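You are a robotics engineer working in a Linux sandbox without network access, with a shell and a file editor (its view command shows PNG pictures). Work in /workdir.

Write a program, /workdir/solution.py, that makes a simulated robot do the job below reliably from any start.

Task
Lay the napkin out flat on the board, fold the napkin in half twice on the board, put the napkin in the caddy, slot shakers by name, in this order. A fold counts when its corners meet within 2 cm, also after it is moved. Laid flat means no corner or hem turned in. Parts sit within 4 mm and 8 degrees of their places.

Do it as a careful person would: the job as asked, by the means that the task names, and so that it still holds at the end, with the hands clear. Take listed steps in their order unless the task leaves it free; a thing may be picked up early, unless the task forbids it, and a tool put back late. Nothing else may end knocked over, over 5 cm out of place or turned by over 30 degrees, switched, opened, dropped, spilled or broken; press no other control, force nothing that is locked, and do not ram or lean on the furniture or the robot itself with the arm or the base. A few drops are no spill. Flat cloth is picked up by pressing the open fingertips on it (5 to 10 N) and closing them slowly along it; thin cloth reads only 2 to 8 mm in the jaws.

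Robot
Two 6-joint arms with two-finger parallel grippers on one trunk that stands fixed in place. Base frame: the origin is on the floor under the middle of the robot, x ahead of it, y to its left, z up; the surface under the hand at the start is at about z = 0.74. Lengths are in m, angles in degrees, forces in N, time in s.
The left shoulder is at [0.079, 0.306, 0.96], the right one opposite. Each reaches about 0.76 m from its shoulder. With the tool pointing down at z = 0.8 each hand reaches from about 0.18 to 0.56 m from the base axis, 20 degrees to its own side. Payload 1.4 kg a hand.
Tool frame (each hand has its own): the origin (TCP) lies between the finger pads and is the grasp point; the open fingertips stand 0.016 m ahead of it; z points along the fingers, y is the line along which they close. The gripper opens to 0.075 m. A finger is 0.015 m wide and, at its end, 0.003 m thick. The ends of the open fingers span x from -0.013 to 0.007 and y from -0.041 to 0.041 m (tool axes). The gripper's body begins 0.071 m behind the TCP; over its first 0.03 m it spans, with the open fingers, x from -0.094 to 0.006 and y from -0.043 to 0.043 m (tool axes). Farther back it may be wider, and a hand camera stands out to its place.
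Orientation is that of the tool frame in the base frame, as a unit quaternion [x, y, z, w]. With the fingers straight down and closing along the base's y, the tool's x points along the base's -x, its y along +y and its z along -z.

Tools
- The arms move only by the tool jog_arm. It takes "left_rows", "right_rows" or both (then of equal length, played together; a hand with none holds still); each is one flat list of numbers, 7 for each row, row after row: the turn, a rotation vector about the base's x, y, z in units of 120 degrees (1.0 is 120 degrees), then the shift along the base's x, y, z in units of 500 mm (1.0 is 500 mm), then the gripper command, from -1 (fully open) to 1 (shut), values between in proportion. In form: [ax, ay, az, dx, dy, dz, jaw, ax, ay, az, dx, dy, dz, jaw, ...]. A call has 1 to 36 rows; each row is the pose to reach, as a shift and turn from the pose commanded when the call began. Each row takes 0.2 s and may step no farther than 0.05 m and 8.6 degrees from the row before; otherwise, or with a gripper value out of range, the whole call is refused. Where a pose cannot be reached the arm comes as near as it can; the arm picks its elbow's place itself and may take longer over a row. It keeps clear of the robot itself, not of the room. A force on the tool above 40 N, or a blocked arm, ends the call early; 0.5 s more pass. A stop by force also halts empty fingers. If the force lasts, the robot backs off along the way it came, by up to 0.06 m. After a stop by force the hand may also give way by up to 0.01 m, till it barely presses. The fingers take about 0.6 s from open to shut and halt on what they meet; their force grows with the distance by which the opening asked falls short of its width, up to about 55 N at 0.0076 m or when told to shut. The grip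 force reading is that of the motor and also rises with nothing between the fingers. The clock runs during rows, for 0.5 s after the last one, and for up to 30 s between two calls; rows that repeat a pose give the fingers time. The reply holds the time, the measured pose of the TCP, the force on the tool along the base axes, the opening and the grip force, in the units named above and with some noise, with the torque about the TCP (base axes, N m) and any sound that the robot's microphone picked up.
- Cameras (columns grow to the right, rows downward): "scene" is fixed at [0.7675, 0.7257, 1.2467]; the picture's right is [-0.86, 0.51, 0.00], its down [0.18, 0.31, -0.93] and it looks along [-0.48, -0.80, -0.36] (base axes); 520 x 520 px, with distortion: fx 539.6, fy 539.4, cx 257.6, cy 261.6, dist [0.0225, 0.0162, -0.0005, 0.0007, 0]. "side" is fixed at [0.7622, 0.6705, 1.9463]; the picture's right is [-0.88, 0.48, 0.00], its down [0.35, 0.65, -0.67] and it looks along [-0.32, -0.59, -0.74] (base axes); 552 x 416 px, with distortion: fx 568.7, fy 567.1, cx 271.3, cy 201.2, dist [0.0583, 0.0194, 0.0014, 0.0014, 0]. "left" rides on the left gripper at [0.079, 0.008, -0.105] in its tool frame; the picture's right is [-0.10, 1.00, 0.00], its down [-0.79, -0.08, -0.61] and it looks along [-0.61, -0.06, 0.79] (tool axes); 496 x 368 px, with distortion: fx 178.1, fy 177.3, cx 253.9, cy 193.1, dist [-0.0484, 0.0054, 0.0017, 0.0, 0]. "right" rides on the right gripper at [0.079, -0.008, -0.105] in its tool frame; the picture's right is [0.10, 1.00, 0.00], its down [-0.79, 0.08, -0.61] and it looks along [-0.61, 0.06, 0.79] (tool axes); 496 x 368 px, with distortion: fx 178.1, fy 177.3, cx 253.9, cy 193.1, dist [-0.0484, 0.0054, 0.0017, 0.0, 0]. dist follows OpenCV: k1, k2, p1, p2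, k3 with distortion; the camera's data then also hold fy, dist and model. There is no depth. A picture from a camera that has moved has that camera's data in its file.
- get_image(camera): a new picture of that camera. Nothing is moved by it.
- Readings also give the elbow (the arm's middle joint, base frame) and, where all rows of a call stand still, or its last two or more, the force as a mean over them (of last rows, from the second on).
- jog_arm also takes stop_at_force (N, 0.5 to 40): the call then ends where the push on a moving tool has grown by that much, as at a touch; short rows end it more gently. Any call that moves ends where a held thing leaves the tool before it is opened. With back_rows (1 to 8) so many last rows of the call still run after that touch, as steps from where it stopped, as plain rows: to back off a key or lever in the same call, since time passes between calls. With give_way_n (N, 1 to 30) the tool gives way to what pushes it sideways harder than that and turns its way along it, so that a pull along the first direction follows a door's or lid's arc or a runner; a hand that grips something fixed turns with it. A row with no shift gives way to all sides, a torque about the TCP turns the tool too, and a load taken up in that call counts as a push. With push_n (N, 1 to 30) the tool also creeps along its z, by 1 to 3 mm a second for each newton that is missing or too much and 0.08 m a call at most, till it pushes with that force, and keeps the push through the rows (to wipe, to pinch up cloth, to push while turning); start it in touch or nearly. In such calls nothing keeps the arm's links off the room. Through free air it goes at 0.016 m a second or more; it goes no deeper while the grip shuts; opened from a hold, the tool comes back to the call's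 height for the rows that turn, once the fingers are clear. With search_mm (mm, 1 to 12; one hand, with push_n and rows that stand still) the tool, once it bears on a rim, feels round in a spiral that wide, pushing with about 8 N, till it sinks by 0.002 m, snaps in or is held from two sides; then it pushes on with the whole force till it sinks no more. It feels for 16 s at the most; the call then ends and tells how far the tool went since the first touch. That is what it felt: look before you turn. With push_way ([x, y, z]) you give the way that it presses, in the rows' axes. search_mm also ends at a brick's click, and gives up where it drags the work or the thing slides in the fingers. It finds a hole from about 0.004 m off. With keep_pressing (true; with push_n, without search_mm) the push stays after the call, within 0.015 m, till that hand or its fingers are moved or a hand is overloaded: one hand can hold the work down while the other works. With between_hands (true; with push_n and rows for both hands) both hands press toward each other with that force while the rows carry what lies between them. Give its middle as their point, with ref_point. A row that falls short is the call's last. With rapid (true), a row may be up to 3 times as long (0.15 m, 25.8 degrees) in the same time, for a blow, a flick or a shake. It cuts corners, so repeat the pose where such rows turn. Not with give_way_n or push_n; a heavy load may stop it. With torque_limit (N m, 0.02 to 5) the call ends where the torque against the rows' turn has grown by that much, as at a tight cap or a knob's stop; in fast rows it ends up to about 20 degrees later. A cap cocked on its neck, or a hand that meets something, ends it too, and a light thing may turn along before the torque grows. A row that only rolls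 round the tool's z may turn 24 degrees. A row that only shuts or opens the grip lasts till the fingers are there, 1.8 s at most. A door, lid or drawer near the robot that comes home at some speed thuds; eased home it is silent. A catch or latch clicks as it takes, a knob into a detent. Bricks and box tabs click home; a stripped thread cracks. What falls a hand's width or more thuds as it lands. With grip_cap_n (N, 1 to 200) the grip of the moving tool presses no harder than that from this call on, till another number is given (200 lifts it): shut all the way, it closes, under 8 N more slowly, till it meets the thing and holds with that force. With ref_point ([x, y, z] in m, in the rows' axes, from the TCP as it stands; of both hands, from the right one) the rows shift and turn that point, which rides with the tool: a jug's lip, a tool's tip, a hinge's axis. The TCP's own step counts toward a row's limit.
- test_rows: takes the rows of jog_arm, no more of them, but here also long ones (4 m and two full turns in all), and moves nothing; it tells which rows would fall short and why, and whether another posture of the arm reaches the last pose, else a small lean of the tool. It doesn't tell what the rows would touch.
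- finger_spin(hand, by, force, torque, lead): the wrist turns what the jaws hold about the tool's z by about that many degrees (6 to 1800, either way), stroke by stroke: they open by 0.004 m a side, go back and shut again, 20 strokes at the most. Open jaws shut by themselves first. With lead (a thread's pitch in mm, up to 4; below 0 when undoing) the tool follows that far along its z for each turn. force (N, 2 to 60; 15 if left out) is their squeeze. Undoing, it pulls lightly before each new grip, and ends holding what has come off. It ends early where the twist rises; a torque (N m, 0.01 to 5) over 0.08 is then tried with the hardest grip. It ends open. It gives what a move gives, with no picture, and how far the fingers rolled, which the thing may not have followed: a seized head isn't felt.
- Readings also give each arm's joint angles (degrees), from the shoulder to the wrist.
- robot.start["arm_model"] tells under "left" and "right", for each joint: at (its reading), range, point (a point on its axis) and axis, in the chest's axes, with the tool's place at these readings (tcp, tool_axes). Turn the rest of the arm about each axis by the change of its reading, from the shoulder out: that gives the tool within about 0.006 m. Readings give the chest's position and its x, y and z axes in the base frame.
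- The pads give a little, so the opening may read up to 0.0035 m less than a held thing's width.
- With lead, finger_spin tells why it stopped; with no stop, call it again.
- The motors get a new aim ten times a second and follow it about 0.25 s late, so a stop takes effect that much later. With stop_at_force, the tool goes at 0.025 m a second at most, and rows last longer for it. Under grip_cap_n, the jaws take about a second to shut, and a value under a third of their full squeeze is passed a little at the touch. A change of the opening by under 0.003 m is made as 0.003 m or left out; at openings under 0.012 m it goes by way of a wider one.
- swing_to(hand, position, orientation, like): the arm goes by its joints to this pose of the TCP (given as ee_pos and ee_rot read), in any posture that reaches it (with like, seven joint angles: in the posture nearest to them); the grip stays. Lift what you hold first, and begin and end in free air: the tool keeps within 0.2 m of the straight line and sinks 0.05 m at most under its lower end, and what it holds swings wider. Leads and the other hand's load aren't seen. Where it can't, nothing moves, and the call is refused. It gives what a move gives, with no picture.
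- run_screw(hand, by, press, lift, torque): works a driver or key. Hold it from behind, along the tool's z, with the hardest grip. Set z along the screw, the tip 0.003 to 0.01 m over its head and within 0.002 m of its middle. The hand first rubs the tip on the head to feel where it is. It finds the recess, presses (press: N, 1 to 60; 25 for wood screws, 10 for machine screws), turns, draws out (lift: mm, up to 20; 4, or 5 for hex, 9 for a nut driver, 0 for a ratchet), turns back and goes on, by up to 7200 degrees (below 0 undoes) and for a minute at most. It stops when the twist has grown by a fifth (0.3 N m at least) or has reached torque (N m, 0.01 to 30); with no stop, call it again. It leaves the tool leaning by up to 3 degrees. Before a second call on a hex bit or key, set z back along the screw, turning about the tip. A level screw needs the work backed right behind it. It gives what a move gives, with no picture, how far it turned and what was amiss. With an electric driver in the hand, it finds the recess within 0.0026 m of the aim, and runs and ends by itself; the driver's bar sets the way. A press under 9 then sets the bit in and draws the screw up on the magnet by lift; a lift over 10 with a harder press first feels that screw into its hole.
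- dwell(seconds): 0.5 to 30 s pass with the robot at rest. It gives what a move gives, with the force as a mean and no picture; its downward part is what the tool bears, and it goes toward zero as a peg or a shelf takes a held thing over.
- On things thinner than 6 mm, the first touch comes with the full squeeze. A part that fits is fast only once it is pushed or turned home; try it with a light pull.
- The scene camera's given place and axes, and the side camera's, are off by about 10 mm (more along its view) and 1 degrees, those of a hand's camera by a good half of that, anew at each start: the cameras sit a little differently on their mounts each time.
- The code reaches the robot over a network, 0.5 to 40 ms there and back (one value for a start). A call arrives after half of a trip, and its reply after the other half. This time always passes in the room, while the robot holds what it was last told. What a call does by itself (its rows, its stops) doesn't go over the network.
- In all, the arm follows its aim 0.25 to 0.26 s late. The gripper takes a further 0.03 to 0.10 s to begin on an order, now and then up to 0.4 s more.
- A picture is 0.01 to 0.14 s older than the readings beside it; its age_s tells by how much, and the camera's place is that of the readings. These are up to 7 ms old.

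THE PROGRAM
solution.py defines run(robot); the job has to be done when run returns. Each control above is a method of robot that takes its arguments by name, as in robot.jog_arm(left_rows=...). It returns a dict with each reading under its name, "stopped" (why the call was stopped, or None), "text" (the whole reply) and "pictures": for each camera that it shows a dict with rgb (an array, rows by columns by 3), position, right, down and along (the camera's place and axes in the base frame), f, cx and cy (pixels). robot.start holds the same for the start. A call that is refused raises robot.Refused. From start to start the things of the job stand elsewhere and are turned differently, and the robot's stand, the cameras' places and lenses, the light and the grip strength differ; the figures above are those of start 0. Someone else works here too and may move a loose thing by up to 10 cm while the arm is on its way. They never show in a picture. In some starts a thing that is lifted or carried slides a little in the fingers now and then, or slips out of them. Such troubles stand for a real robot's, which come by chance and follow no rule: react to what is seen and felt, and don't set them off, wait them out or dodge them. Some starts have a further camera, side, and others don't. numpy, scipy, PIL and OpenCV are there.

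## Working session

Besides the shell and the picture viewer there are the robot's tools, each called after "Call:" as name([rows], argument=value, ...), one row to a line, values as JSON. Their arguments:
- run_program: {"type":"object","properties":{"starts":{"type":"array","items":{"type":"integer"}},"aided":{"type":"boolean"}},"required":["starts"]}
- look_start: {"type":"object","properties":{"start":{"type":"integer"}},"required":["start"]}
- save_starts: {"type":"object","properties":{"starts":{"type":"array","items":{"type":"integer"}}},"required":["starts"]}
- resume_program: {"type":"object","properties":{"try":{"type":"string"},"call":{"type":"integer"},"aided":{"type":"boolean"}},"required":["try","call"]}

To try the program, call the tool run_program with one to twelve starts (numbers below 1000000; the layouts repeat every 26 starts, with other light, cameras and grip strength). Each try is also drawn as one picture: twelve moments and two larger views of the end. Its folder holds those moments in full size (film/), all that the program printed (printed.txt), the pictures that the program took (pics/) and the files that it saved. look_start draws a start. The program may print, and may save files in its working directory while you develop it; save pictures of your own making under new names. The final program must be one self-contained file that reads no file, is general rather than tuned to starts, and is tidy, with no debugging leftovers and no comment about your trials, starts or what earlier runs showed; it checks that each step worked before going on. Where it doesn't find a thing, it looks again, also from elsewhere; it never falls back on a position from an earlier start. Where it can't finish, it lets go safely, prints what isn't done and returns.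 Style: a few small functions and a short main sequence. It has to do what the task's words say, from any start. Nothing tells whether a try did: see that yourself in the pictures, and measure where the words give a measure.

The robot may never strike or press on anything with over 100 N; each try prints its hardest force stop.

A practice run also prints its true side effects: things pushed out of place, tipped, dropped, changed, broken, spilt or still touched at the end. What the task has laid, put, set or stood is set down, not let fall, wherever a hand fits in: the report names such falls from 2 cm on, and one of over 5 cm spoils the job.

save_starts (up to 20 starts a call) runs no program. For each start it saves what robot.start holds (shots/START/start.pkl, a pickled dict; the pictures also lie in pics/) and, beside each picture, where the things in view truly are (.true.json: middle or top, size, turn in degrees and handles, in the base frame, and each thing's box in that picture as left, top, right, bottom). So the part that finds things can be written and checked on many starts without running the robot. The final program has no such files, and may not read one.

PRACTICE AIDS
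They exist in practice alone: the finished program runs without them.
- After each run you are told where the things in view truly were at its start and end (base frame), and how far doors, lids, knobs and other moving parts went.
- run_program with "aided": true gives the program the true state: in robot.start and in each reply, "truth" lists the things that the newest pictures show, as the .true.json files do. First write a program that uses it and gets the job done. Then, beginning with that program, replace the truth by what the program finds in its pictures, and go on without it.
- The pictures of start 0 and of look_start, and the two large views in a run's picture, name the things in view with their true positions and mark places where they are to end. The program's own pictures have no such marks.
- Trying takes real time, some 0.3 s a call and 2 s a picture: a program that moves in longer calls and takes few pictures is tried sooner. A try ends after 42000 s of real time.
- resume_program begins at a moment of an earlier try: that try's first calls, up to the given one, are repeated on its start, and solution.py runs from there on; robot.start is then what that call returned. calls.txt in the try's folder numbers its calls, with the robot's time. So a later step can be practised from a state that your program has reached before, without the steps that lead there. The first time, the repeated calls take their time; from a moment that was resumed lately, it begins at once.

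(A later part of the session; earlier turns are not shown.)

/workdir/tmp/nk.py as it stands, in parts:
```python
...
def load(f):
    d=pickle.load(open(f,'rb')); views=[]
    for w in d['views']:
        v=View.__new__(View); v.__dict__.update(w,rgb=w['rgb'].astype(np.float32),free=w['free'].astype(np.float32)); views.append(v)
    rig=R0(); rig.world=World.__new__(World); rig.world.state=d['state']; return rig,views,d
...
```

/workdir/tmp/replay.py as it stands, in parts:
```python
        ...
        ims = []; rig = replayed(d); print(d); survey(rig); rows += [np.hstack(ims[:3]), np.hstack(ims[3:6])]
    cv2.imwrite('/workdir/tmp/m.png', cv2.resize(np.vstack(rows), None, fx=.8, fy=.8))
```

```bash
cd /workdir; cat parts/70_shaker_sight.py parts/80_shakers.py
```

```text
# ---------------------------------------------------------------- seeing the shakers

SHAKER_RADIUS, SHAKER_HEIGHT = 0.018, 0.076
CAP_HEIGHTS = TABLE_Z + SHAKER_HEIGHT + np.array([0, 0.01, BOARD_SIZE[2]])      # on the table, the stand, the board
SLOT_FEET = np.array([[0.136, y, 0.006] for y in np.linspace(0.1, -0.1, 5)])    # in the caddy's frame
NAME_TONES = {"cheese": (0.1, 0.6), "chili": (0.45, 0.03), "basil": (-0.25, 0.25), "garlic": (0, 0), "fennel": (-0.17, -0.27)}
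NAMES = list(NAME_TONES)


def name_misfits(view, points):
    """How far the colour at these points is from that of each name."""
    rgb, seen = view.colours(points)
    if seen.mean() < 0.5:
        return np.zeros(len(NAMES))
    return np.linalg.norm(np.array(list(NAME_TONES.values())) - np.median(tones(rgb[seen])[1:], axis=1), axis=1)


def body_misfits(view, top):
    """The same for the side of a standing shaker; a view from straight above counts for nothing."""
    eye = view.place - top
    points = [top + SHAKER_RADIUS * direction(heading_of(eye) + angle) - depth * UP
              for angle in range(-40, 41, 20) for depth in np.linspace(0.024, 0.07, 9)]
    return name_misfits(view, np.array(points)) * np.clip(np.linalg.norm(unit(eye)[:2]) - 0.2, 0, 0.3)


def edge_field(light, step):
    """The direction of edges, as complex numbers of the doubled angle and of a size up to one."""
    slope = [ndimage.gaussian_filter(light, 0.0008 / step, order=order) / step for order in ((1, 0), (0, 1))]
    slope = slope[0] + 1j * slope[1]
    return slope ** 2 / (np.abs(slope) ** 2 + 30 ** 2)


def match_edges(field, pattern):
    pattern = pattern / np.abs(pattern).sum()
    return cv2.filter2D(field.real, -1, pattern.real) + cv2.filter2D(field.imag, -1, pattern.imag)


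def cap_scores(view, grid, z):
    """How much each place looks like a cap: up to one for its seven holes, and up to one for its rim."""
    rgb, seen = grid.picture(view, z)
    light = np.log(rgb.mean(-1) + 8)
    spoke = Grid((0, 0), (0.04, 0.04), grid.step).xy @ [1, 1j]
    rim = match_edges(edge_field(light, grid.step), np.exp(2j * np.angle(spoke) - ((np.abs(spoke) - 0.0155) / 0.0014) ** 2))
    dots = ndimage.gaussian_filter(light, 0.0022 / grid.step) - ndimage.gaussian_filter(light, 0.0008 / grid.step)
    face, holes = np.abs(spoke) < 0.0125, 0
    for angle in range(0, 60, 6):
        places = np.r_[0, 0.0084 * np.exp(1j * np.radians(angle + np.arange(0, 360, 60)))]
        pattern = np.exp(-(np.abs(spoke[..., None] - places) / 0.0021) ** 2).sum(-1)
        pattern = face * (pattern - pattern[face].mean())
        holes = np.maximum(holes, cv2.filter2D(dots, -1, pattern / np.linalg.norm(pattern)))
    return seen * (rim + holes / np.sqrt(cv2.filter2D(dots ** 2, -1, 1.0 * face) + 1e-3))


def cap_near(view, top, least=0.85):
    """The cap that a view shows close to this point, taken to be at the point's height."""
    grid = Grid(top, (0.1, 0.1), 0.0005)
    score = cap_scores(view, grid, top[2]) * (np.linalg.norm(grid.xy - top[:2], axis=-1) < 0.025)
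    return at_height(grid.peak(score), top[2]) if score.max() > least else None


def caps_around(views, middle):
    """The rough places of all caps that these views show around a point."""
    grid, z, tops = Grid(middle, (0.6, 0.5), 0.001), CAP_HEIGHTS[1], []
    score = np.max([cap_scores(view, grid, z) for view in views], axis=0)
    while score.max() > 1.05:
        tops.append(at_height(grid.peak(score), z))
        score[np.linalg.norm(grid.xy - tops[-1][:2], axis=-1) < 0.03] = 0
    return tops


def cap_by_parallax(views, near):
    """The exact place of a cap from two views: its height is the one at which both agree."""
    tops = [cap_near(view, near) for view in views]
    if any(top is None for top in tops):
        return None
    first, second = (top + np.outer(CAP_HEIGHTS - top[2], (top - view.place) / (top - view.place)[2])
                     for top, view in zip(tops, views))
    apart = np.linalg.norm(first - second, axis=1)
    return cap_near(views[1], second[apart.argmin()]) if apart.min() < 0.006 else None


def slot_top(rig, foot):
    return apply(rig.world.frame("caddy"), foot + SHAKER_HEIGHT * UP)


def look_at_slots(rig):
    middle = apply(rig.world.frame("caddy"), SLOT_FEET[2] + 0.04 * UP)
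    hand = rig.nearer(middle)
    rig.openings[hand] = 0.0
    return [rig.look_at(hand, middle + y * LEFT, 0.94, rig.bearing(hand, middle) / 2) for y in (0.04, -0.04)]


def read_labels(rig):
    """The foot of each name's slot, in the caddy's frame."""
    views, label = look_at_slots(rig), np.array([[x, y, 0.024] for x in (-0.042, -0.037, -0.032) for y in np.linspace(-0.018, 0.018, 13)])
    misfits = np.array([sum(name_misfits(view, apply(rig.world.frame("caddy"), foot + label)) for view in views) for foot in SLOT_FEET])
    if not misfits.any(1).all():
        raise Unfinished("the labels of the slots cannot be read")
    return {NAMES[name]: SLOT_FEET[slot] for slot, name in zip(*linear_sum_assignment(misfits))}


def unslotted(rig, slots):
    """The names whose shakers are not seen standing in their slots."""
    views = look_at_slots(rig)

    def is_slotted(name, top):
        caps = [cap_near(view, top, 1.0) for view in views]
        return any(cap is not None and np.linalg.norm(cap - top) < 0.008 for cap in caps) and \
            NAMES[sum(body_misfits(view, top) for view in views).argmin()] == name
    return [name for name, foot in slots.items() if not is_slotted(name, slot_top(rig, foot))]


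def search_views(rig):
    """Pairs of views of one part of the table after another, first of the part beside the board."""
    board, caddy = board_top(rig)[:3, 3], rig.world.frame("caddy")[:3, 3]
    away = unit((board - caddy) * LEFT)
    for middle in (board + 0.32 * away, board, board + 0.5 * away, caddy, caddy - 0.25 * away):
        hand = rig.nearer(middle)
        rig.openings[hand] = 0.0
        points = [at_height(middle + x * AHEAD, 0.8) for x in (-0.13, 0.1)]
        yield middle, [rig.look_at(hand, point, 0.98, rig.bearing(hand, point) / 2) for point in points]


# ---------------------------------------------------------------- handling the shakers

GRIP_DEPTH = 0.012                                 # how far below its top a shaker is held
CARRY_Z = 0.9


def grip_poses(rig, hand, top, tilt, offsets):
    """Those poses for holding a standing shaker that the hand can take; `offsets` turn it from facing straight out."""
    poses = (tool_pose(top - GRIP_DEPTH * UP, rig.bearing(hand, top) + offset, tilt, held=np.zeros(3)) for offset in offsets)
    return [T for T in poses if all(rig.reaches(hand, shifted(T, z * UP)) for z in (0.04, 0)) and rig.allows(hand, T)]


def least_tilt(rig, hand, tops, most=54):
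    """The least tilt with which the hand can hold a shaker at all these places; close to its base it leans inward."""
    distances = [rig.distance(hand, top) for top in tops]
    if min(distances) < 0.215:
        tilts, offsets = range(0, -31, -6), (0, 105, -105)
    else:
        tilts, offsets = range(3 * max(int((max(distances) - 0.52) / 0.012), 0), most + 1, 3), (0,)
    return next((tilt for tilt in tilts if all(grip_poses(rig, hand, top, tilt, offsets) for top in tops)), None)


def roomiest_grip(rig, hand, top, tilt, neighbours):
    """The pose for holding a shaker that keeps the fingers off its neighbours, or None."""
    def room(T):
        fingers = apply(T, [[-0.004, -0.032, 0], [-0.004, 0.032, 0]])
        return min([0.036] + [np.linalg.norm((finger - beside)[:2]) for finger in fingers for beside in neighbours])
    return max(grip_poses(rig, hand, top, tilt, sorted(range(-105, 106, 15), key=abs)), key=room, default=None)


def holds_shaker(rig, hand):
    return 0.03 < rig.gap(hand) < 0.04


def clamp(rig, hand, target):
    """Lowers the open hand to this pose and shuts it; returns whether it holds a shaker."""
    if not rig.go({hand: target}, 0.08):
        rig.settle({hand: target}, 0.001)
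        rig.grip({hand: 0.0}, grip_cap_n=30)
        rig.grip({hand: 0.0}, rows=3)
    return holds_shaker(rig, hand)


def release(rig, hand):
    rig.loads.pop(hand, None)
    rig.grip({hand: 2 * SHAKER_RADIUS + 0.008})
    rig.grip({hand: 2 * SHAKER_RADIUS + 0.008}, rows=2)
    rig.rise([hand], CLEAR_Z, 0.08)


def note_load(rig, hand, top, axis):
    """Notes where the held shaker is in the hand; the jaws have centred it between them."""
    top, axis = apply(np.linalg.inv(rig.tool(hand)), top) * [1, 0, 1], unit(axis @ rig.tool(hand)[:3, :3] * [1, 0, 1])
    ring = [SHAKER_RADIUS * (np.cos(a) * LEFT + np.sin(a) * np.cross(axis, LEFT)) for a in np.arange(8) * np.pi / 4]
    rig.loads[hand] = np.r_[top - SHAKER_HEIGHT * axis + ring, top + ring]


def take_standing(rig, hand, top, tilt, neighbours):
    """Looks closely at a standing shaker and grips it; returns its name, or None if it is not in the hand."""
    target = roomiest_grip(rig, hand, top, tilt, neighbours)
    above = shifted(target, 0.055 * UP)
    aside = 0.08 * above[:3, 1] * np.sign(above[:3, 1] @ (AHEAD / 2 - top))
    rig.openings[hand] = 0.058
    rig.travel({hand: shifted(above, aside + 0.02 * UP)})
    views = [rig.look(hand)]
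    rig.go({hand: above})
    views.append(rig.look(hand))
    found = cap_by_parallax(views, top)
    if found is None:
        return None
    name = NAMES[sum(body_misfits(view, found) for view in views).argmin()]
    found += (rig.tool(hand) - views[1].tool)[:3, 3]
    rig.go({hand: shifted(target, found - top + 0.035 * UP)}, 0.1)
    if not clamp(rig, hand, shifted(target, found - top)):
        release(rig, hand)
        return None
    note_load(rig, hand, found, UP)
    return name


def held_foot(rig, hand, tool):
    return apply(tool, rig.loads[hand][:8].mean(0))


def set_down(rig, hand, target, height):
    """Carries the held shaker to this pose but for a little height; returns whether it is still in the hand."""
    rig.travel({hand: shifted(target, (height + 0.02) * UP)}, CARRY_Z)
    rig.go({hand: shifted(target, height * UP)}, 0.08)
    return holds_shaker(rig, hand)


def stand_on_board(rig, hand, target):
    if set_down(rig, hand, target, 0.008):
        rig.grip({hand: 0.0}, rows=7, **pressing(3))
    release(rig, hand)


def insert(rig, hand, target, foot):
    """Brings the held shaker over its slot by sight and lowers it in; returns whether it is seated."""
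    def height():
        return held_foot(rig, hand, rig.tool(hand))[2] - TABLE_Z - foot[2]

    for _ in range(3):
        if not set_down(rig, hand, target, 0.036):
            return False
        for _ in range(4):
            seen = held_foot(rig, hand, rig.look(hand).tool)
            miss = apply(rig.world.frame("caddy"), foot + 0.033 * UP) - seen
            aligned(rig, hand, miss)
            if np.linalg.norm(miss * [1, 1, 0.3]) < 0.001:
                break
            rig.go({hand: shifted(rig.tool(hand), miss)}, 0.05)
        rig.grip({hand: 0.0}, rows=15, **pressing(4))
        pressed(rig, hand, height())
        if height() > 0.012:
            rig.grip({hand: 0.0}, rows=15, search_mm=5, **pressing(8))
            pressed(rig, hand, height())
        if height() < 0.012:
            return True
    return False


def relay_top(rig):
    """The place on the board where one hand leaves a shaker for the other."""
    return onto_board(rig, (0.38, 0), 0.06) + SHAKER_HEIGHT * UP


def move_shaker(rig, name, top, neighbours, slots):
    """Takes a standing shaker to its slot, or to the board if no hand reaches both; returns where it is left."""
    goal, most = slot_top(rig, slots[name]), 27 if neighbours else 54
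    plans = [(hand, least_tilt(rig, hand, [top, place], most))
             for place in (goal, relay_top(rig)) for hand in sorted(HANDS, key=lambda hand: rig.distance(hand, goal if place is goal else top))]
    plans.append((rig.nearer(top), least_tilt(rig, rig.nearer(top), [top, relay_top(rig)])))
    hand, tilt = next((plan for plan in plans if plan[1] is not None), (None, None))
    name = hand and take_standing(rig, hand, top, tilt, neighbours)
    taken(rig, hand, tilt, name)
    if not name:
        return None
    goal = slot_top(rig, slots[name])
    target = roomiest_grip(rig, hand, goal, tilt, [goal + 0.05 * LEFT, goal - 0.05 * LEFT])
    if target is not None and insert(rig, hand, target, slots[name]):
        release(rig, hand)
        return name, None
    stand_on_board(rig, hand, roomiest_grip(rig, hand, relay_top(rig), tilt, neighbours))
    return name, relay_top(rig)


def find_standing(rig):
    """The name and top of the nearest shaker that stands outside the slots, and the tops around it."""
    for middle, views in search_views(rig):
        tops = [top for top in caps_around(views, middle) if min(np.linalg.norm(top - slot_top(rig, foot)) for foot in SLOT_FEET) > 0.025]
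        if tops:
            tops.sort(key=lambda top: rig.distance(rig.nearer(middle), top))
            return NAMES[sum(body_misfits(view, tops[0]) for view in views).argmin()], tops[0], tops[1:]
    return None


def slot_shakers(rig):
    slots = read_labels(rig)
    missing = set(NAMES)
    for _ in range(9):
        found = find_standing(rig)
        if not found:
            break
        moved = move_shaker(rig, *found, slots)
        if moved and moved[1] is not None:
            moved = move_shaker(rig, *moved, [], slots)
        if moved and moved[1] is None:
            missing.discard(moved[0])
        if not missing:
            break
    missing = unslotted(rig, slots)
    if missing:
        raise Unfinished("not in their slots: " + ", ".join(missing))
```

```bash
cd /workdir; ls runs | grep '^094'; cat runs/094_start12/log.txt | grep -v checkpoint | cut -c1-220 | sed -n '1,200p' | grep -n -E 'taken|cap|miss|pressed|STOPPED|END|UNF' | head -80
```

```text
094_start10
094_start12
094_start13
094_start14
094_start2
094_start21
094_start5
094_start7
094_start9
40:[226 313s] STOPPED stopped in row 1 (left hand): the arm was blocked; the commanded pose is now the measured one
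48:[263 363s]   cap [ -3.4   2.2 -10. ] 0.816
49:[270 370s] taken left 12 chili 0.0346 [ -1.8  -0.  -13.7]
50:[282 386s]   cap [ 5.  -1.5  0. ] 0.838
51:[286 392s] taken right 36 chili 0.0348 [ -7.9  -0.  -10.2]
52:[290 397s]   miss [-2.   0.6 -3.6] true ('chi', [134, 51, 80], 1) gap 0.0348
53:[292 398s]   miss [-0.2  0.1  4. ] true ('chi', [132, 52, 73], 1) gap 0.0348
54:[294 399s]   miss [ 0.8 -0.2  4.5] true ('chi', [131, 52, 72], 1) gap 0.0348
55:[296 400s]   miss [-1.3  0.9 -2.7] true ('chi', [133, 51, 80], 1) gap 0.0348
56:[299 404s]   pressed -0.0 true ('chi', [135, 50, 44], 1) F [-3.7, 1.6, 2.8]
57:[311 417s]   cap [ 0.5 -1.   0. ] 0.826
58:[318 424s] taken left 12 fennel 0.0348 [ -1.   -0.  -12.3]
59:[330 441s]   cap [5.5 3.  0. ] 0.838
60:[335 447s] taken right 54 garlic 0.0346 [-11.3  -0.   -7.7]
61:[339 453s]   miss [-0.1  1.9 -7.2] true ('gar', [-29, 640, 48], 0) gap 0.0346
62:[341 454s]   miss [-0.2  1.5 -2.2] true ('gar', [-29, 640, 48], 0) gap 0.0346
63:[343 455s]   miss [ 2.8 -1.   4.1] true ('gar', [-29, 640, 48], 0) gap 0.0346
64:[345 456s]   miss [-0.6  0.6 -1. ] true ('gar', [-29, 640, 48], 0) gap 0.0346
65:[347 459s]   pressed 0.8 true ('gar', [-29, 640, 48], 0) F [-2.8, 1.9, 2.0]
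66:[359 472s]   cap [-0.5 -0.5  0. ] 0.826
67:[366 480s] taken left 12 garlic 0.0347 [ -3.6  -0.  -15.2]
68:[378 495s]   cap [ 6.5 -1.   0. ] 0.838
69:[383 501s] taken right 48 garlic 0.0348 [-9.8 -0.  -8.9]
70:[387 508s]   miss [-21.   11.7 -44.2] true ('gar', [149, -55, 120], 3) gap 0.0348
71:[388 510s] STOPPED stopped in row 6 (right hand): the arm was blocked; the commanded pose is now the measured one
72:[389 510s]   miss [-35.5  24.8 -49.7] true ('gar', [154, -61, 122], 10) gap 0.0348
73:[391 512s]   miss [-22.4  18.1 -52.4] true ('gar', [138, -55, 122], 6) gap 0.0348
74:[392 514s] STOPPED stopped in row 7 (right hand): the arm was blocked; the commanded pose is now the measured one
75:[393 514s]   miss [-27.1  18.  -60.5] true ('gar', [137, -52, 125], 12) gap 0.0348
76:[396 520s]   pressed 94.3 true ('gar', [128, -46, 123], 22) F [-0.5, -1.5, 6.1]
77:[397 536s] STOPPED stopped in row 15 (right hand): it sank and bears again, or is held from two sides; the commanded pose is now the measured one
78:[398 536s]   pressed 83.7 true ('gar', [129, -55, 118], 78) F [-1.0, 0.6, 0.8]
79:[402 540s]   miss [ -7.5  10.2 -16.5] true ('gar', [147, -65, 94], 32) gap 0.0347
80:[404 541s]   miss [-12.4  11.9 -11.6] true ('gar', [150, -67, 89], 36) gap 0.0347
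81:[406 542s]   miss [ 1.1 -9.1  9.4] true ('gar', [161, -70, 69], 34) gap 0.0347
82:[408 543s]   miss [ 6.  -9.1  8.1] true ('gar', [160, -68, 70], 32) gap 0.0347
83:[411 548s]   pressed 23.3 true ('gar', [166, -71, 69], 31) F [-2.4, 1.7, 4.1]
84:[413 568s]   pressed -11.6 true ('gar', [185, -74, 38], 45) F [-8.2, 4.5, 10.0]
85:[425 581s]   cap [ 3. -2.  0.] 0.826
86:[432 589s] taken left 39 basil 0.0346 [ -7.8  -0.  -10.8]
87:[444 606s]   cap [6. 0. 0.] 0.838
88:[451 613s] taken right 42 cheese 0.0348 [-10.2  -0.   -9.3]
89:[455 620s]   miss [ 1.5  0.6 -0.5] true ('che', [174, 631, 48], 0) gap 0.0348
90:[457 620s]   miss [ 0.4 -1.7  4.3] true ('che', [174, 631, 48], 0) gap 0.0348
91:[459 621s]   miss [-0.2  1.   1.3] true ('che', [174, 631, 48], 0) gap 0.0348
92:[461 622s]   miss [-0.2  0.4 -1.1] true ('che', [174, 631, 48], 0) gap 0.0348
93:[463 626s]   pressed 24.2 true ('che', [174, 631, 48], 0) F [-1.2, 0.8, 3.5]
94:[465 643s]   pressed 21.5 true ('che', [173, 631, 48], 0) F [-4.2, -0.8, 7.9]
95:[469 647s]   miss [-0.3 -0.7 -3. ] true ('che', [173, 631, 48], 0) gap 0.0348
96:[471 648s]   miss [ 0.1 -1.3  1.5] true ('che', [173, 631, 48], 0) gap 0.0348
97:[473 649s]   miss [ 0.3 -1.2  2. ] true ('che', [173, 631, 48], 0) gap 0.0348
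98:[475 650s]   miss [-1.6  0.1 -0.1] true ('che', [173, 631, 48], 0) gap 0.0348
99:[478 654s]   pressed 23.1 true ('che', [173, 631, 48], 0) F [4.7, -0.7, 3.5]
100:[480 670s]   pressed -4.9 true ('che', [188, 638, 48], 0) F [-1.6, 0.3, 4.6]
101:[492 684s]   cap [ 2. -2.  0.] 0.826
102:[499 691s] taken left 42 cheese 0.0347 [-11.   -0.  -10.4]
103:[511 708s]   cap [ 8.  -6.5  0. ] 0.838
104:[518 715s] taken right 33 cheese 0.0351 [ -7.2  -0.  -11.3]
105:[522 721s]   miss [-1.5  3.2 -7.8] true ('che', [179, 81, 84], 1) gap 0.0351
106:[524 722s]   miss [4.  0.6 7.6] true ('che', [174, 82, 68], 2) gap 0.0351
107:[526 722s]   miss [-2.9  0.7 -6. ] true ('che', [179, 81, 82], 1) gap 0.0351
108:[528 723s]   miss [ 3.2 -1.3  8.4] true ('che', [175, 82, 68], 2) gap 0.0351
109:[531 728s]   pressed -2.2 true ('che', [181, 81, 40], 1) F [8.4, -1.7, 0.3]
110:[546 746s]   cap None None
111:[546 746s] taken right 33 None 0.0576 False
112:[559 760s]   cap None None
113:[559 760s] taken right 33 None 0.0578 False
114:[572 775s]   cap None None
115:[572 775s] taken right 33 None 0.0578 False
116:[585 790s]   cap None None
117:[585 790s] taken right 33 None 0.0584 False
118:[590 794s] UNFINISHED shakers not in their slots: cheese, chili, basil, garlic, fennel
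119:[591 794s] END [('che', [179, 80, 38], 0), ('chi', [130, 66, 44], 0), ('bas', [180, 131, 31], 66), ('gar', [402, 247, 18], 90), ('fen', [138, -32, 44], 0)]
```

```bash
cd /workdir; for s in 2 10 21; do echo "== $s"; grep -E 'taken|cap |pressed|STOPPED|END|UNF|Trace|Error' runs/094_start$s/log.txt | cut -c1-170 | sed 's/the commanded pose is now the measured one//'; done
```

```text
== 2
[196 308s]   cap [  1.   -1.2 -10. ] 0.816
[203 316s] taken left 0 chili 0.035 [ -1.9  -0.  -12.6]
[215 333s]   cap [2.5 3.5 0. ] 0.838
[222 340s] taken right 27 chili 0.0348 [ -7.6  -0.  -12.2]
[235 354s]   pressed -0.5 true ('chi', [136, 48, 44], 0) F [0.0, 0.2, 0.2]
[247 367s]   cap [ 0.  -1.5  0. ] 0.826
[254 374s] taken left 0 garlic 0.035 [  2.1  -0.  -11.5]
[266 391s]   cap [-0.5  5.   0. ] 0.838
[273 398s] taken right 24 garlic 0.0348 [ -5.2  -0.  -11.7]
[274 400s] STOPPED stopped in row 3 (right hand): the held thing left the tool; 
[291 423s]   cap [-2.5  0.5  0. ] 0.826
[296 428s] taken left 0 fennel 0.035 [ -0.5  -0.  -13.4]
[307 445s]   cap [2.5 4.  0. ] 0.838
[314 452s] taken right 27 garlic 0.0348 [ -6.4  -0.  -11.6]
[322 462s]   pressed 10.2 true ('gar', [-87, 332, 40], 90) F [2.7, -0.1, 3.3]
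[334 475s]   cap [-1.   1.5  0. ] 0.826
[341 482s] taken left 21 basil 0.035 [ -4.7  -0.  -10.8]
[342 485s] STOPPED stopped in row 4 (left hand): the held thing left the tool; 
[352 499s]   cap None None
[352 499s] taken right 24 None 0.0576 False
[361 509s]   cap [-1.  -0.5  0. ] 0.826
[368 516s] taken left 24 cheese 0.0348 [-3.7 -0.  -8.7]
[380 534s]   cap [0.  4.5 0. ] 0.838
[384 538s] taken right 27 cheese 0.035 [ -7.1  -0.  -12.3]
[397 551s]   pressed 19.6 true ('che', [135, 98, 64], 3) F [2.4, -0.8, 3.8]
[398 557s] STOPPED stopped in row 15 (right hand): it sank and bears again, or is held from two sides; 
[399 557s]   pressed 1.0 true ('che', [134, 95, 45], 4) F [0.4, -0.8, 1.2]
[427 592s] UNFINISHED shakers not in their slots: basil, garlic, fennel
[428 592s] END [('che', [137, 96, 44], 0), ('chi', [137, 46, 44], 0), ('bas', [55, 711, 28], 90), ('gar', [-90, 329, 40], 90), ('fen', [135, -52, 44], 0)]
== 10
[275 359s]   cap [1.5 1.  0. ] 0.826
[282 366s] taken left 0 chili 0.0347 [  0.5  -0.  -11.5]
[294 382s]   cap [1. 1. 0.] 0.838
[301 390s] taken right 3 chili 0.0347 [ -1.   -0.  -13.5]
[314 403s]   pressed 23.4 true ('chi', [130, 52, 68], 1) F [4.0, -2.1, 4.5]
[316 420s]   pressed 21.9 true ('chi', [130, 51, 68], 1) F [2.4, -0.2, 10.2]
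[329 430s]   pressed 23.4 true ('chi', [131, 52, 68], 2) F [3.7, -1.7, 3.9]
[331 447s]   pressed 21.6 true ('chi', [131, 51, 68], 2) F [2.6, -1.3, 8.7]
[344 458s]   pressed 23.1 true ('chi', [131, 52, 68], 2) F [2.0, -1.2, 4.0]
[346 475s]   pressed 22.2 true ('chi', [130, 51, 68], 2) F [2.3, -0.3, 8.9]
[362 499s]   cap [-1. -2.  0.] 0.826
[369 506s] taken right 21 garlic 0.0347 [-5.7 -0.  -9.8]
[382 520s]   pressed 2.3 true ('gar', [135, -50, 44], 1) F [1.8, -0.8, 4.4]
[394 532s]   cap [0.  0.5 0. ] 0.826
[401 539s] taken left 0 fennel 0.0347 [  1.   -0.  -10.8]
[413 556s]   cap [ 0.5 -2.5  0. ] 0.838
[420 563s] taken right 15 chili 0.0347 [ -6.1  -0.  -13.1]
[433 576s]   pressed -0.3 true ('chi', [135, 50, 44], 1) F [3.9, -1.0, 3.8]
[445 588s]   cap [ 0. -1.  0.] 0.826
[452 595s] taken left 0 cheese 0.0347 [ -0.8  -0.  -13.5]
[463 610s]   cap [ 2.5 -1.   0. ] 0.838
[470 617s] taken right 0 cheese 0.0347 [ -0.5  -0.  -14. ]
[480 628s]   pressed 9.6 true ('che', [136, 97, 54], 0) F [3.4, -1.4, 3.7]
[492 640s]   cap [  8.3   0.8 -10. ] 0.816
[497 646s] taken left 9 basil 0.0347 [ -1.2  -0.  -10.9]
[498 648s] STOPPED stopped in row 4 (left hand): the held thing left the tool; 
[508 660s]   cap None None
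[508 660s] taken right 6 None 0.0577 False
[533 692s] UNFINISHED shakers not in their slots: basil, fennel
[534 692s] END [('che', [136, 97, 44], 0), ('chi', [135, 50, 44], 0), ('bas', [199, 682, 18], 90), ('gar', [134, -50, 44], 0), ('fen', [5, 576, 33], 120)]
== 21
[355 469s]   cap [  4.4  -0.9 -10. ] 0.816
[362 477s] taken left -24 chili 0.0352 [ 4.6 -0.  -8.4]
[374 496s]   cap [ 4.  -0.5  0. ] 0.838
[381 504s] taken right 0 cheese 0.035 [ -1.4  -0.  -14.5]
[394 517s]   pressed 0.1 true ('che', [73, 627, 48], 0) F [1.0, 0.1, 2.8]
[406 533s]   cap [-1.5 -3.   0. ] 0.826
[411 538s] taken right 21 None 0.0436 False
[419 552s]   cap [-0.5 -3.   0. ] 0.826
[424 556s] taken right 21 None 0.0436 False
[432 570s]   cap [-0.5 -2.5  0. ] 0.826
[437 576s] taken right 21 None 0.0442 False
[445 590s]   cap [-0.5 -3.5  0. ] 0.826
[450 595s] taken right 21 None 0.0445 False
[458 609s]   cap [-0.5 -3.   0. ] 0.826
[463 614s] taken right 21 None 0.044 False
[471 628s]   cap [-2.5 -3.5  0. ] 0.826
[476 633s] taken right 21 None 0.0436 False
[484 647s]   cap [-1.  -3.5  0. ] 0.826
[489 652s] taken right 21 None 0.0438 False
[497 666s]   cap [-1.  -3.5  0. ] 0.826
[502 671s] taken right 21 None 0.0444 False
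[506 677s] UNFINISHED shakers not in their slots: cheese, chili, basil, garlic, fennel
[507 677s] END [('che', [73, 627, 48], 0), ('chi', [136, 99, 44], 0), ('bas', [167, 735, 38], 0), ('gar', [-132, 639, 48], 0), ('fen', [13, 701, 48], 0)]
```

```bash
cd /workdir; for s in 7 13 9 14 5; do echo "== $s"; grep -E 'taken|pressed|STOPPED|END|UNF|Trace|Error' runs/094_start$s/log.txt | cut -c1-150 | sed 's/; the commanded pose.*//'; done
```

```text
== 7
[256 362s] taken left 0 chili 0.0349 [ -0.4  -0.  -12.5]
[275 386s] taken right 3 cheese 0.0349 [ -2.4  -0.  -15.4]
[285 397s]   pressed -1.1 true ('che', [93, 653, 48], 0) F [2.3, -0.4, 3.7]
[301 415s] taken left 0 garlic 0.0349 [ -0.   -0.  -13.7]
[319 438s] taken right 6 garlic 0.0349 [ -1.9  -0.  -13.8]
[332 451s]   pressed 1.3 true ('gar', [136, -50, 44], 0) F [1.3, -0.8, 3.1]
[351 470s] taken left 0 fennel 0.0349 [  0.4  -0.  -12.5]
[367 492s] taken right 9 garlic 0.0349 [ -1.7  -0.  -14.6]
[374 501s] STOPPED stopped in row 4 (right hand): the arm was blocked
[380 508s]   pressed 71.3 true ('gar', [137, -50, 44], 0) F [-5.8, 1.6, 9.0]
[382 524s]   pressed 71.6 true ('gar', [135, -51, 45], 3) F [2.3, -1.1, 9.2]
[389 531s] STOPPED stopped in row 4 (right hand): the arm was blocked
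[395 538s]   pressed 67.4 true ('gar', [137, -50, 44], 1) F [-6.8, 0.7, 8.6]
[397 554s]   pressed 68.5 true ('gar', [134, -51, 45], 4) F [2.3, -0.2, 8.0]
[406 562s] STOPPED stopped in row 3 (right hand): the arm was blocked
[410 566s]   pressed 61.5 true ('gar', [136, -49, 44], 0) F [-4.2, -0.8, 7.1]
[412 583s]   pressed 61.8 true ('gar', [135, -50, 45], 2) F [3.3, -0.7, 10.0]
[433 610s] taken left 0 cheese 0.0351 [ -0.5  -0.  -13.8]
[438 619s] STOPPED stopped in row 1 (left hand): the force on the tool passed its limit at 40 N (the readings are from after the stop); the commanded 
[451 633s] taken right 3 garlic 0.0349 [ -0.5  -0.  -13.8]
[458 643s] STOPPED stopped in row 5 (right hand): the arm was blocked
[464 650s]   pressed 75.3 true ('gar', [137, -49, 44], 0) F [-6.3, 0.4, 8.4]
[466 666s]   pressed 76.1 true ('gar', [136, -50, 45], 3) F [2.2, -2.0, 9.6]
[473 673s] STOPPED stopped in row 4 (right hand): the arm was blocked
[479 679s]   pressed 70.5 true ('gar', [138, -50, 44], 2) F [-9.2, 2.1, 8.6]
[481 696s]   pressed 71.0 true ('gar', [135, -50, 45], 4) F [1.4, -0.6, 10.2]
[490 703s] STOPPED stopped in row 3 (right hand): the arm was blocked
[494 708s]   pressed 67.9 true ('gar', [137, -49, 44], 0) F [-6.0, 0.9, 8.1]
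[496 725s]   pressed 68.5 true ('gar', [134, -50, 45], 4) F [1.0, -1.0, 9.2]
[517 752s] taken left 0 basil 0.0349 [ -1.   -0.  -15.1]
[533 773s] taken right 3 garlic 0.0349 [ -1.9  -0.  -14.2]
[540 783s] STOPPED stopped in row 4 (right hand): the arm was blocked
[546 790s]   pressed 74.9 true ('gar', [137, -49, 44], 0) F [-4.7, 1.9, 9.1]
[548 806s]   pressed 75.6 true ('gar', [136, -50, 45], 3) F [-4.8, 1.2, 7.3]
[555 813s] STOPPED stopped in row 5 (right hand): the arm was blocked
[561 820s]   pressed 76.7 true ('gar', [138, -49, 44], 0) F [-8.0, 1.5, 9.5]
[563 836s]   pressed 77.8 true ('gar', [136, -49, 44], 2) F [1.7, -0.9, 9.7]
[570 843s] STOPPED stopped in row 4 (right hand): the arm was blocked
[576 849s]   pressed 74.0 true ('gar', [137, -48, 44], 1) F [-6.1, -0.3, 8.7]
[578 866s]   pressed 74.7 true ('gar', [135, -49, 45], 3) F [1.9, -0.8, 10.0]
[603 900s] taken right 6 garlic 0.0349 [ -2.6  -0.  -14.8]
[610 909s] STOPPED stopped in row 5 (right hand): the arm was blocked
[616 916s]   pressed 74.9 true ('gar', [138, -49, 44], 0) F [-4.0, 0.8, 8.9]
[618 933s]   pressed 75.8 true ('gar', [137, -49, 44], 1) F [1.8, -0.5, 9.3]
[625 939s] STOPPED stopped in row 4 (right hand): the arm was blocked
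[631 946s]   pressed 72.2 true ('gar', [137, -49, 44], 1) F [-6.5, 0.8, 8.3]
[633 962s]   pressed 73.2 true ('gar', [134, -50, 45], 4) F [2.2, -0.2, 10.0]
[640 969s] STOPPED stopped in row 4 (right hand): the arm was blocked
[646 976s]   pressed 70.4 true ('gar', [138, -49, 44], 1) F [-4.4, -1.0, 9.5]
[648 992s]   pressed 71.4 true ('gar', [136, -49, 45], 2) F [1.3, -1.3, 9.9]
[666 1014s] taken right 6 garlic 0.0347 [ -1.6  -0.  -12.5]
[673 1024s] STOPPED stopped in row 5 (right hand): the arm was blocked
[679 1031s]   pressed 75.1 true ('gar', [137, -49, 44], 1) F [-3.4, 1.0, 10.0]
[681 1047s]   pressed 76.2 true ('gar', [135, -50, 45], 3) F [1.5, -1.2, 9.4]
[688 1054s] STOPPED stopped in row 4 (right hand): the arm was blocked
[694 1060s]   pressed 73.7 true ('gar', [138, -48, 44], 1) F [-4.0, -1.1, 10.9]
[696 1077s]   pressed 74.5 true ('gar', [135, -50, 45], 4) F [1.3, -0.9, 10.1]
[703 1083s] STOPPED stopped in row 4 (right hand): the arm was blocked
[709 1090s]   pressed 72.8 true ('gar', [137, -49, 44], 1) F [-5.8, 0.8, 9.1]
[711 1107s]   pressed 73.5 true ('gar', [135, -49, 45], 4) F [1.8, -0.9, 9.8]
[738 1141s] taken right 6 garlic 0.0347 [ -0.1  -0.  -11.9]
[745 1150s] STOPPED stopped in row 4 (right hand): the arm was blocked
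[751 1157s]   pressed 75.1 true ('gar', [137, -49, 44], 1) F [-6.7, 1.5, 8.9]
[753 1173s]   pressed 76.3 true ('gar', [136, -49, 44], 2) F [4.9, -1.8, 10.4]
[760 1180s] STOPPED stopped in row 4 (right hand): the arm was blocked
[766 1186s]   pressed 71.7 true ('gar', [138, -48, 44], 1) F [-7.0, -0.3, 9.4]
[768 1202s]   pressed 72.3 true ('gar', [136, -49, 44], 2) F [2.7, -0.8, 9.7]
[775 1209s] STOPPED stopped in row 4 (right hand): the arm was blocked
[781 1216s]   pressed 70.9 true ('gar', [138, -49, 44], 1) F [-5.8, 2.1, 8.1]
[783 1232s]   pressed 71.4 true ('gar', [136, -49, 45], 3) F [3.0, -0.5, 9.2]
[802 1255s] taken right 6 garlic 0.0347 [  0.2  -0.  -13. ]
[809 1265s] STOPPED stopped in row 4 (right hand): the arm was blocked
[815 1271s]   pressed 74.7 true ('gar', [138, -49, 44], 1) F [-10.4, 2.9, 9.7]
[817 1288s]   pressed 75.8 true ('gar', [136, -49, 44], 2) F [1.8, -0.3, 9.6]
[824 1295s] STOPPED stopped in row 4 (right hand): the arm was blocked
[830 1301s]   pressed 72.0 true ('gar', [137, -48, 44], 0) F [-7.0, -0.1, 9.3]
[832 1318s]   pressed 73.0 true ('gar', [137, -49, 44], 1) F [2.5, -1.0, 10.2]
[839 1324s] STOPPED stopped in row 4 (right hand): the arm was blocked
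[845 1330s]   pressed 70.9 true ('gar', [138, -48, 44], 1) F [3.0, -1.3, 10.0]
[847 1347s]   pressed 71.2 true ('gar', [136, -48, 45], 3) F [4.1, -1.1, 9.7]
[873 1381s] taken right 6 garlic 0.0349 [ -2.1  -0.  -13.3]
[880 1391s] STOPPED stopped in row 4 (right hand): the arm was blocked
[886 1398s]   pressed 72.9 true ('gar', [137, -48, 44], 0) F [-6.1, 1.6, 9.3]
[888 1414s]   pressed 73.8 true ('gar', [135, -49, 45], 4) F [5.3, -2.8, 8.7]
[895 1421s] STOPPED stopped in row 4 (right hand): the arm was blocked
[901 1427s]   pressed 70.5 true ('gar', [138, -47, 44], 0) F [-7.1, 1.3, 8.7]
[903 1444s]   pressed 71.6 true ('gar', [136, -48, 44], 2) F [1.9, -0.8, 8.7]
[910 1451s] STOPPED stopped in row 4 (right hand): the arm was blocked
[916 1457s]   pressed 70.5 true ('gar', [138, -47, 44], 0) F [-3.5, -0.2, 8.4]
[918 1474s]   pressed 70.9 true ('gar', [135, -48, 45], 4) F [1.8, -1.1, 9.3]
[935 1494s] taken right 6 garlic 0.0349 [ -2.7  -0.  -14.4]
[942 1504s] STOPPED stopped in row 4 (right hand): the arm was blocked
[948 1510s]   pressed 74.8 true ('gar', [137, -47, 44], 0) F [-7.0, 1.2, 8.9]
[950 1527s]   pressed 75.6 true ('gar', [137, -47, 44], 1) F [1.4, -1.0, 8.2]
[957 1534s] STOPPED stopped in row 4 (right hand): the arm was blocked
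[963 1540s]   pressed 71.1 true ('gar', [138, -47, 44], 0) F [-8.7, 1.8, 9.5]
[965 1557s]   pressed 71.9 true ('gar', [136, -48, 45], 2) F [1.1, -0.6, 9.1]
[972 1564s] STOPPED stopped in row 4 (right hand): the arm was blocked
[978 1570s]   pressed 70.0 true ('gar', [137, -47, 44], 0) F [-6.9, -0.4, 9.4]
[980 1587s]   pressed 70.8 true ('gar', [136, -47, 44], 2) F [2.5, -0.4, 8.8]
[1007 1621s] taken right 6 garlic 0.0344 [ -0.1  -0.  -11.2]
[1014 1631s] STOPPED stopped in row 4 (right hand): the arm was blocked
[1020 1638s]   pressed 74.9 true ('gar', [138, -47, 44], 0) F [-4.5, 2.5, 7.6]
[1022 1654s]   pressed 75.3 true ('gar', [137, -48, 44], 2) F [2.2, -0.9, 9.2]
[1029 1660s] STOPPED stopped in row 4 (right hand): the arm was blocked
[1035 1667s]   pressed 73.9 true ('gar', [138, -47, 44], 0) F [-7.5, 1.9, 9.1]
[1037 1684s]   pressed 74.7 true ('gar', [137, -48, 44], 1) F [2.7, -1.6, 9.0]
[1039 1686s] STOPPED stopped in row 4 (right hand): the force on the tool passed its limit at 40 N (the readings are from after the stop); the command
[1044 1691s] STOPPED stopped in row 4 (right hand): the arm was blocked
[1050 1698s]   pressed 73.5 true ('gar', [138, -47, 44], 0) F [-7.2, -0.5, 9.0]
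[1052 1714s]   pressed 74.3 true ('gar', [137, -47, 44], 1) F [2.7, -0.4, 8.6]
[1070 1735s] taken right 6 garlic 0.0347 [ -0.7  -0.  -12.4]
[1077 1744s] STOPPED stopped in row 4 (right hand): the arm was blocked
[1083 1751s]   pressed 75.4 true ('gar', [138, -47, 44], 0) F [-8.0, 1.6, 8.4]
[1085 1768s]   pressed 75.9 true ('gar', [137, -48, 44], 1) F [3.0, -1.6, 8.8]
[1092 1774s] STOPPED stopped in row 4 (right hand): the arm was blocked
[1098 1781s]   pressed 73.6 true ('gar', [138, -47, 44], 0) F [-7.3, -0.2, 10.1]
[1100 1797s]   pressed 74.5 true ('gar', [136, -47, 44], 2) F [2.7, -1.2, 9.4]
[1107 1804s] STOPPED stopped in row 4 (right hand): the arm was blocked
[1113 1810s]   pressed 72.4 true ('gar', [138, -47, 44], 0) F [-7.8, 1.3, 9.3]
[1115 1827s]   pressed 73.1 true ('gar', [137, -48, 44], 2) F [1.7, -1.2, 9.2]
[1127 1845s] UNFINISHED shakers not in their slots: cheese, chili, basil, garlic, fennel
[1128 1845s] END [('che', [190, 349, 40], 90), ('chi', [135, 101, 44], 0), ('bas', [-9124, 2381, -60770], 141), ('gar', [138, -47, 44], 0), ('fen', [-
== 13
[241 309s] taken left 21 chili 0.0346 [ -4.2  -0.  -10.8]
[257 331s] taken right 27 chili 0.0349 [ -6.5  -0.  -12. ]
[270 343s]   pressed 1.1 true ('chi', [134, 49, 45], 3) F [-4.3, 1.4, 3.0]
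[288 363s] taken left 21 fennel 0.0349 [ -5.2  -0.  -12. ]
[306 386s] taken right 48 garlic 0.0346 [-9.7 -0.  -7.5]
[314 397s]   pressed 0.7 true ('gar', [-43, 636, 48], 0) F [4.1, -2.9, 2.4]
[333 417s] taken left 21 garlic 0.0349 [ -3.2  -0.  -11.5]
[351 440s] taken right 39 garlic 0.0349 [ -9.5  -0.  -10.8]
[358 451s] STOPPED stopped in row 6 (right hand): the arm was blocked
[362 455s] STOPPED stopped in row 7 (right hand): the arm was blocked
[364 459s]   pressed 96.8 true ('gar', [139, -54, 124], 20) F [-1.7, 1.1, 2.9]
[366 477s]   pressed 68.4 true ('gar', [154, -61, 97], 46) F [1.3, -0.7, 5.4]
[379 488s]   pressed 24.1 true ('gar', [166, -76, 69], 7) F [1.7, -1.0, 1.8]
[380 507s] STOPPED stopped in row 15 (right hand): the arm was blocked
[381 507s]   pressed 29.6 true ('gar', [173, -81, 70], 1) F [-0.2, 0.4, 0.2]
[394 517s]   pressed 23.7 true ('gar', [164, -74, 70], 16) F [1.7, -1.5, 4.8]
[396 534s]   pressed 21.0 true ('gar', [172, -78, 68], 14) F [4.2, -0.4, 8.3]
[416 560s] taken left 21 basil 0.0349 [ -4.9  -0.  -12.4]
[428 579s] taken right 33 None 0.058 False
[443 598s] taken right 39 cheese 0.0349 [-10.3  -0.  -11.9]
[456 611s]   pressed -4.9 true ('che', [203, 67, 38], 1) F [1.6, -0.3, 1.2]
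[487 648s] taken right 27 chili 0.0349 [ -8.  -0. -12.]
[500 660s]   pressed -1.6 true ('chi', [206, 16, 39], 3) F [0.1, 0.1, -0.3]
[524 689s] taken right 48 None 0.058 False
[545 715s] taken right 48 None 0.058 False
[566 740s] taken right 48 None 0.0583 False
[571 745s] UNFINISHED shakers not in their slots: basil, garlic, fennel
[572 745s] END [('che', [203, 67, 38], 0), ('chi', [207, 14, 38], 0), ('bas', [24, 443, 40], 90), ('gar', [-1, 512, 40], 90), ('fen', [137, -49, 44], 
== 9
[286 382s] taken left 0 garlic 0.0351 [ -1.3  -0.  -13.8]
[302 405s] taken right 15 garlic 0.0351 [ -5.4  -0.  -12.9]
[315 417s]   pressed 0.5 true ('gar', [136, -50, 44], 1) F [3.7, 0.2, 3.2]
[334 438s] taken left 0 chili 0.0348 [  2.1  -0.  -11.3]
[350 461s] taken right 18 chili 0.0351 [ -5.   -0.  -13.3]
[363 473s]   pressed -0.1 true ('chi', [137, 48, 44], 1) F [3.1, 0.7, 2.7]
[382 495s] taken left 0 cheese 0.0351 [ -0.8  -0.  -14. ]
[399 518s] taken right 21 cheese 0.0348 [ -5.5  -0.  -12.9]
[411 529s]   pressed -0.1 true ('che', [135, 98, 45], 2) F [2.9, 0.5, 3.2]
[430 550s] taken left 0 fennel 0.0351 [  1.3  -0.  -12.4]
[446 573s] taken right 15 garlic 0.0351 [ -2.5  -0.  -12.2]
[459 588s]   pressed 13.5 true ('gar', [125, -69, 45], 6) F [5.7, 0.5, 5.4]
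[461 605s]   pressed 14.2 true ('gar', [126, -70, 44], 0) F [3.5, -1.5, 9.5]
[469 614s]   pressed -11.5 true ('gar', [122, -84, 44], 0) F [0.3, -0.2, 0.1]
[488 635s] taken left 9 basil 0.0351 [ -2.7  -0.  -14.8]
[505 659s] taken right 15 cheese 0.0351 [ -4.2  -0.  -13.6]
[532 693s] taken right 21 cheese 0.0351 [ -2.4  -0.  -11.4]
[542 703s]   pressed -3.3 true ('che', [153, 61, 44], 0) F [-0.4, 0.2, -0.7]
[573 740s] taken right 15 garlic 0.0351 [ -4.9  -0.  -12.2]
[579 748s]   pressed 33.3 true ('gar', [261, -66, 73], 1) F [1.1, 0.6, 4.4]
[580 760s] STOPPED stopped in row 15 (right hand): it sank and bears again, or is held from two sides
[581 760s]   pressed -1.9 true ('gar', [259, -79, 38], 0) F [0.3, 0.7, 1.1]
[610 796s] taken right 18 chili 0.0348 [ -4.7  -0.  -12.6]
[623 807s]   pressed -2.7 true ('chi', [261, 35, 38], 0) F [2.7, 0.5, 4.0]
[651 842s] taken right 21 cheese 0.0351 [ -5.9  -0.  -12.8]
[658 851s] STOPPED stopped in row 8 (right hand): the arm was blocked
[664 858s]   pressed 38.5 true ('che', [239, 71, 75], 9) F [-1.5, 0.3, 4.9]
[666 875s]   pressed 40.9 true ('che', [243, 67, 74], 6) F [0.2, 1.2, 9.8]
[674 883s]   pressed 29.0 true ('che', [254, 79, 75], 38) F [3.4, 0.5, 4.3]
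[675 894s] STOPPED stopped in row 15 (right hand): it sank and bears again, or is held from two sides
[676 894s]   pressed 25.9 true ('che', [263, 65, 72], 43) F [-0.1, 0.0, 0.4]
[682 901s]   pressed 19.7 true ('che', [249, 78, 71], 55) F [3.0, 0.5, 3.0]
[683 908s] STOPPED stopped in row 15 (right hand): it sank and bears again, or is held from two sides
[684 908s]   pressed -8.5 true ('che', [260, 89, 53], 90) F [1.0, 0.8, -0.1]
[692 917s] UNFINISHED shakers not in their slots: cheese, chili, basil, garlic, fennel
[693 917s] END [('che', [242, 119, 18], 90), ('chi', [268, 24, 38], 0), ('bas', [222, 52, 18], 90), ('gar', [259, -79, 38], 0), ('fen', [262, -33, 18]
== 14
[375 496s] taken left 0 chili 0.0347 [ -0.2  -0.  -14. ]
[387 513s] taken right 6 None 0.0581 False
[400 529s] taken left 0 garlic 0.0347 [ -1.   -0.  -13.6]
[412 548s] taken right 6 None 0.0581 False
[428 566s] taken left 0 cheese 0.035 [  0.6  -0.  -12.1]
[440 583s] taken right 12 None 0.0581 False
[456 602s] taken left 0 fennel 0.0343 [ -0.5  -0.  -11.9]
[468 619s] taken right 3 None 0.0581 False
[481 636s] taken left 48 basil 0.0347 [-11.   -0.   -8.3]
[494 650s]   pressed 30.1 true ('bas', [138, -6, 68], 5) F [-2.9, 2.4, 2.5]
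[495 656s] STOPPED stopped in row 15 (left hand): it sank and bears again, or is held from two sides
[496 656s]   pressed 15.3 true ('bas', [142, -6, 54], 20) F [0.5, 0.4, -0.3]
[509 666s]   pressed 23.3 true ('bas', [139, -2, 63], 22) F [0.1, -0.6, 1.3]
[510 683s] STOPPED stopped in row 15 (left hand): it sank and bears again, or is held from two sides
[511 683s]   pressed 13.0 true ('bas', [138, -3, 47], 9) F [1.0, -0.4, 1.1]
[519 692s]   pressed 24.5 true ('bas', [137, -1, 65], 18) F [0.1, -0.5, 2.2]
[520 712s] STOPPED stopped in row 15 (left hand): it sank and bears again, or is held from two sides
[521 712s]   pressed 11.9 true ('bas', [136, -3, 46], 2) F [1.1, -0.7, -0.2]
[549 750s] UNFINISHED shakers not in their slots: cheese, chili, basil, garlic, fennel
[550 750s] END [('che', [-80, 153, 18], 90), ('chi', [-50, 274, 43], 95), ('bas', [135, -1, 44], 0), ('gar', [25, 206, 40], 90), ('fen', [-68, 210, 40
== 5
[258 339s] taken left 24 garlic 0.035 [ -6.6  -0.  -12.3]
[270 352s]   pressed 2.9 true ('gar', [136, -50, 44], 1) F [1.3, -0.1, 3.8]
[289 375s] taken left 9 chili 0.035 [ -1.7  -0.  -14.6]
[302 390s]   pressed 1.8 true ('chi', [136, 50, 44], 0) F [3.6, -2.3, 3.0]
[321 413s] taken left 6 fennel 0.035 [ 0.3 -0.  -7.9]
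[340 439s] taken right 30 fennel 0.0346 [-6.6 -0.  -9.6]
[353 451s]   pressed 19.6 true ('fen', [132, -102, 68], 1) F [-3.7, 0.2, 3.2]
[354 455s] STOPPED stopped in row 15 (right hand): it sank and bears again, or is held from two sides
[355 455s]   pressed 8.1 true ('fen', [140, -93, 56], 12) F [0.0, -1.6, 1.1]
[374 476s] taken left 9 cheese 0.035 [-0.3 -0.  -9.3]
[384 487s]   pressed 1.7 true ('che', [137, 98, 45], 0) F [-1.4, 1.1, 3.5]
[403 510s] taken left 24 basil 0.035 [ -6.6  -0.  -13.5]
[411 522s]   pressed 1.7 true ('bas', [137, -1, 44], 1) F [2.3, 0.5, 3.6]
[420 532s] END [('che', [137, 99, 44], 0), ('chi', [135, 50, 44], 0), ('bas', [137, 0, 44], 0), ('gar', [135, -48, 44], 0), ('fen', [137, -97, 44], 0)
```

```bash
cd /workdir; cat > tmp/vv.py <<'E'
import sys,pickle,glob,cv2,numpy as np
# usage: vv.py run:start:lo:hi ... -> montage of the saved looks
ims=[]
for a in sys.argv[1:]:
    r,s,lo,hi=a.split(':')
    for f in sorted(glob.glob('/workdir/runs/%s_start%s/v*.pkl'%(r,s))):
        n=int(f.split('/v')[-1][:-4])
        if int(lo)<=n<=int(hi):
            d=pickle.load(open(f,'rb')); im=np.clip(d['view']['rgb'].astype(np.float32),0,255).astype(np.uint8)[...,::-1].copy()
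            cv2.putText(im,'%s:%d %s'%(s,n,d['hand']),(5,18),0,0.6,(0,255,0),2); ims.append(im)
while len(ims)%3: ims.append(ims[0]*0)
cv2.imwrite('/workdir/tmp/m.png',np.vstack([np.hstack(ims[i:i+3]) for i in range(0,len(ims),3)]))
E
python3 tmp/vv.py 094:7:262:270 094:14:380:388 094:21:400:407 094:12:325:331; python3 - <<'E'
import json,glob
t=json.load(open(glob.glob('/workdir/shots/15/pics/*scene*.true.json')[0]))
for x in (t if isinstance(t,list) else t.values()): print(str(x)[:420])
E
```

```text
0.0
[{'name': 'napkin', 'centre': [0.487, -0.009, 0.775], 'corners': [[0.354, 0.019, 0.763], [0.373, -0.125, 0.786], [0.624, -0.089, 0.776], [0.603, 0.104, 0.763]], 'top_z': 0.816, 'own_corners': [[0.624, -0.089, 0.776], [0.603, 0.104, 0.763], [0.373, 0.0, 0.763], [0.378, -0.126, 0.763]], 'lies_open': 0.45, 'box': [83, 265, 235, 342]}, {'name': 'board', 'top': [0.495, -0.008, 0.762], 'size': [0.4, 0.38], 'yaw': -91.0}, {
```

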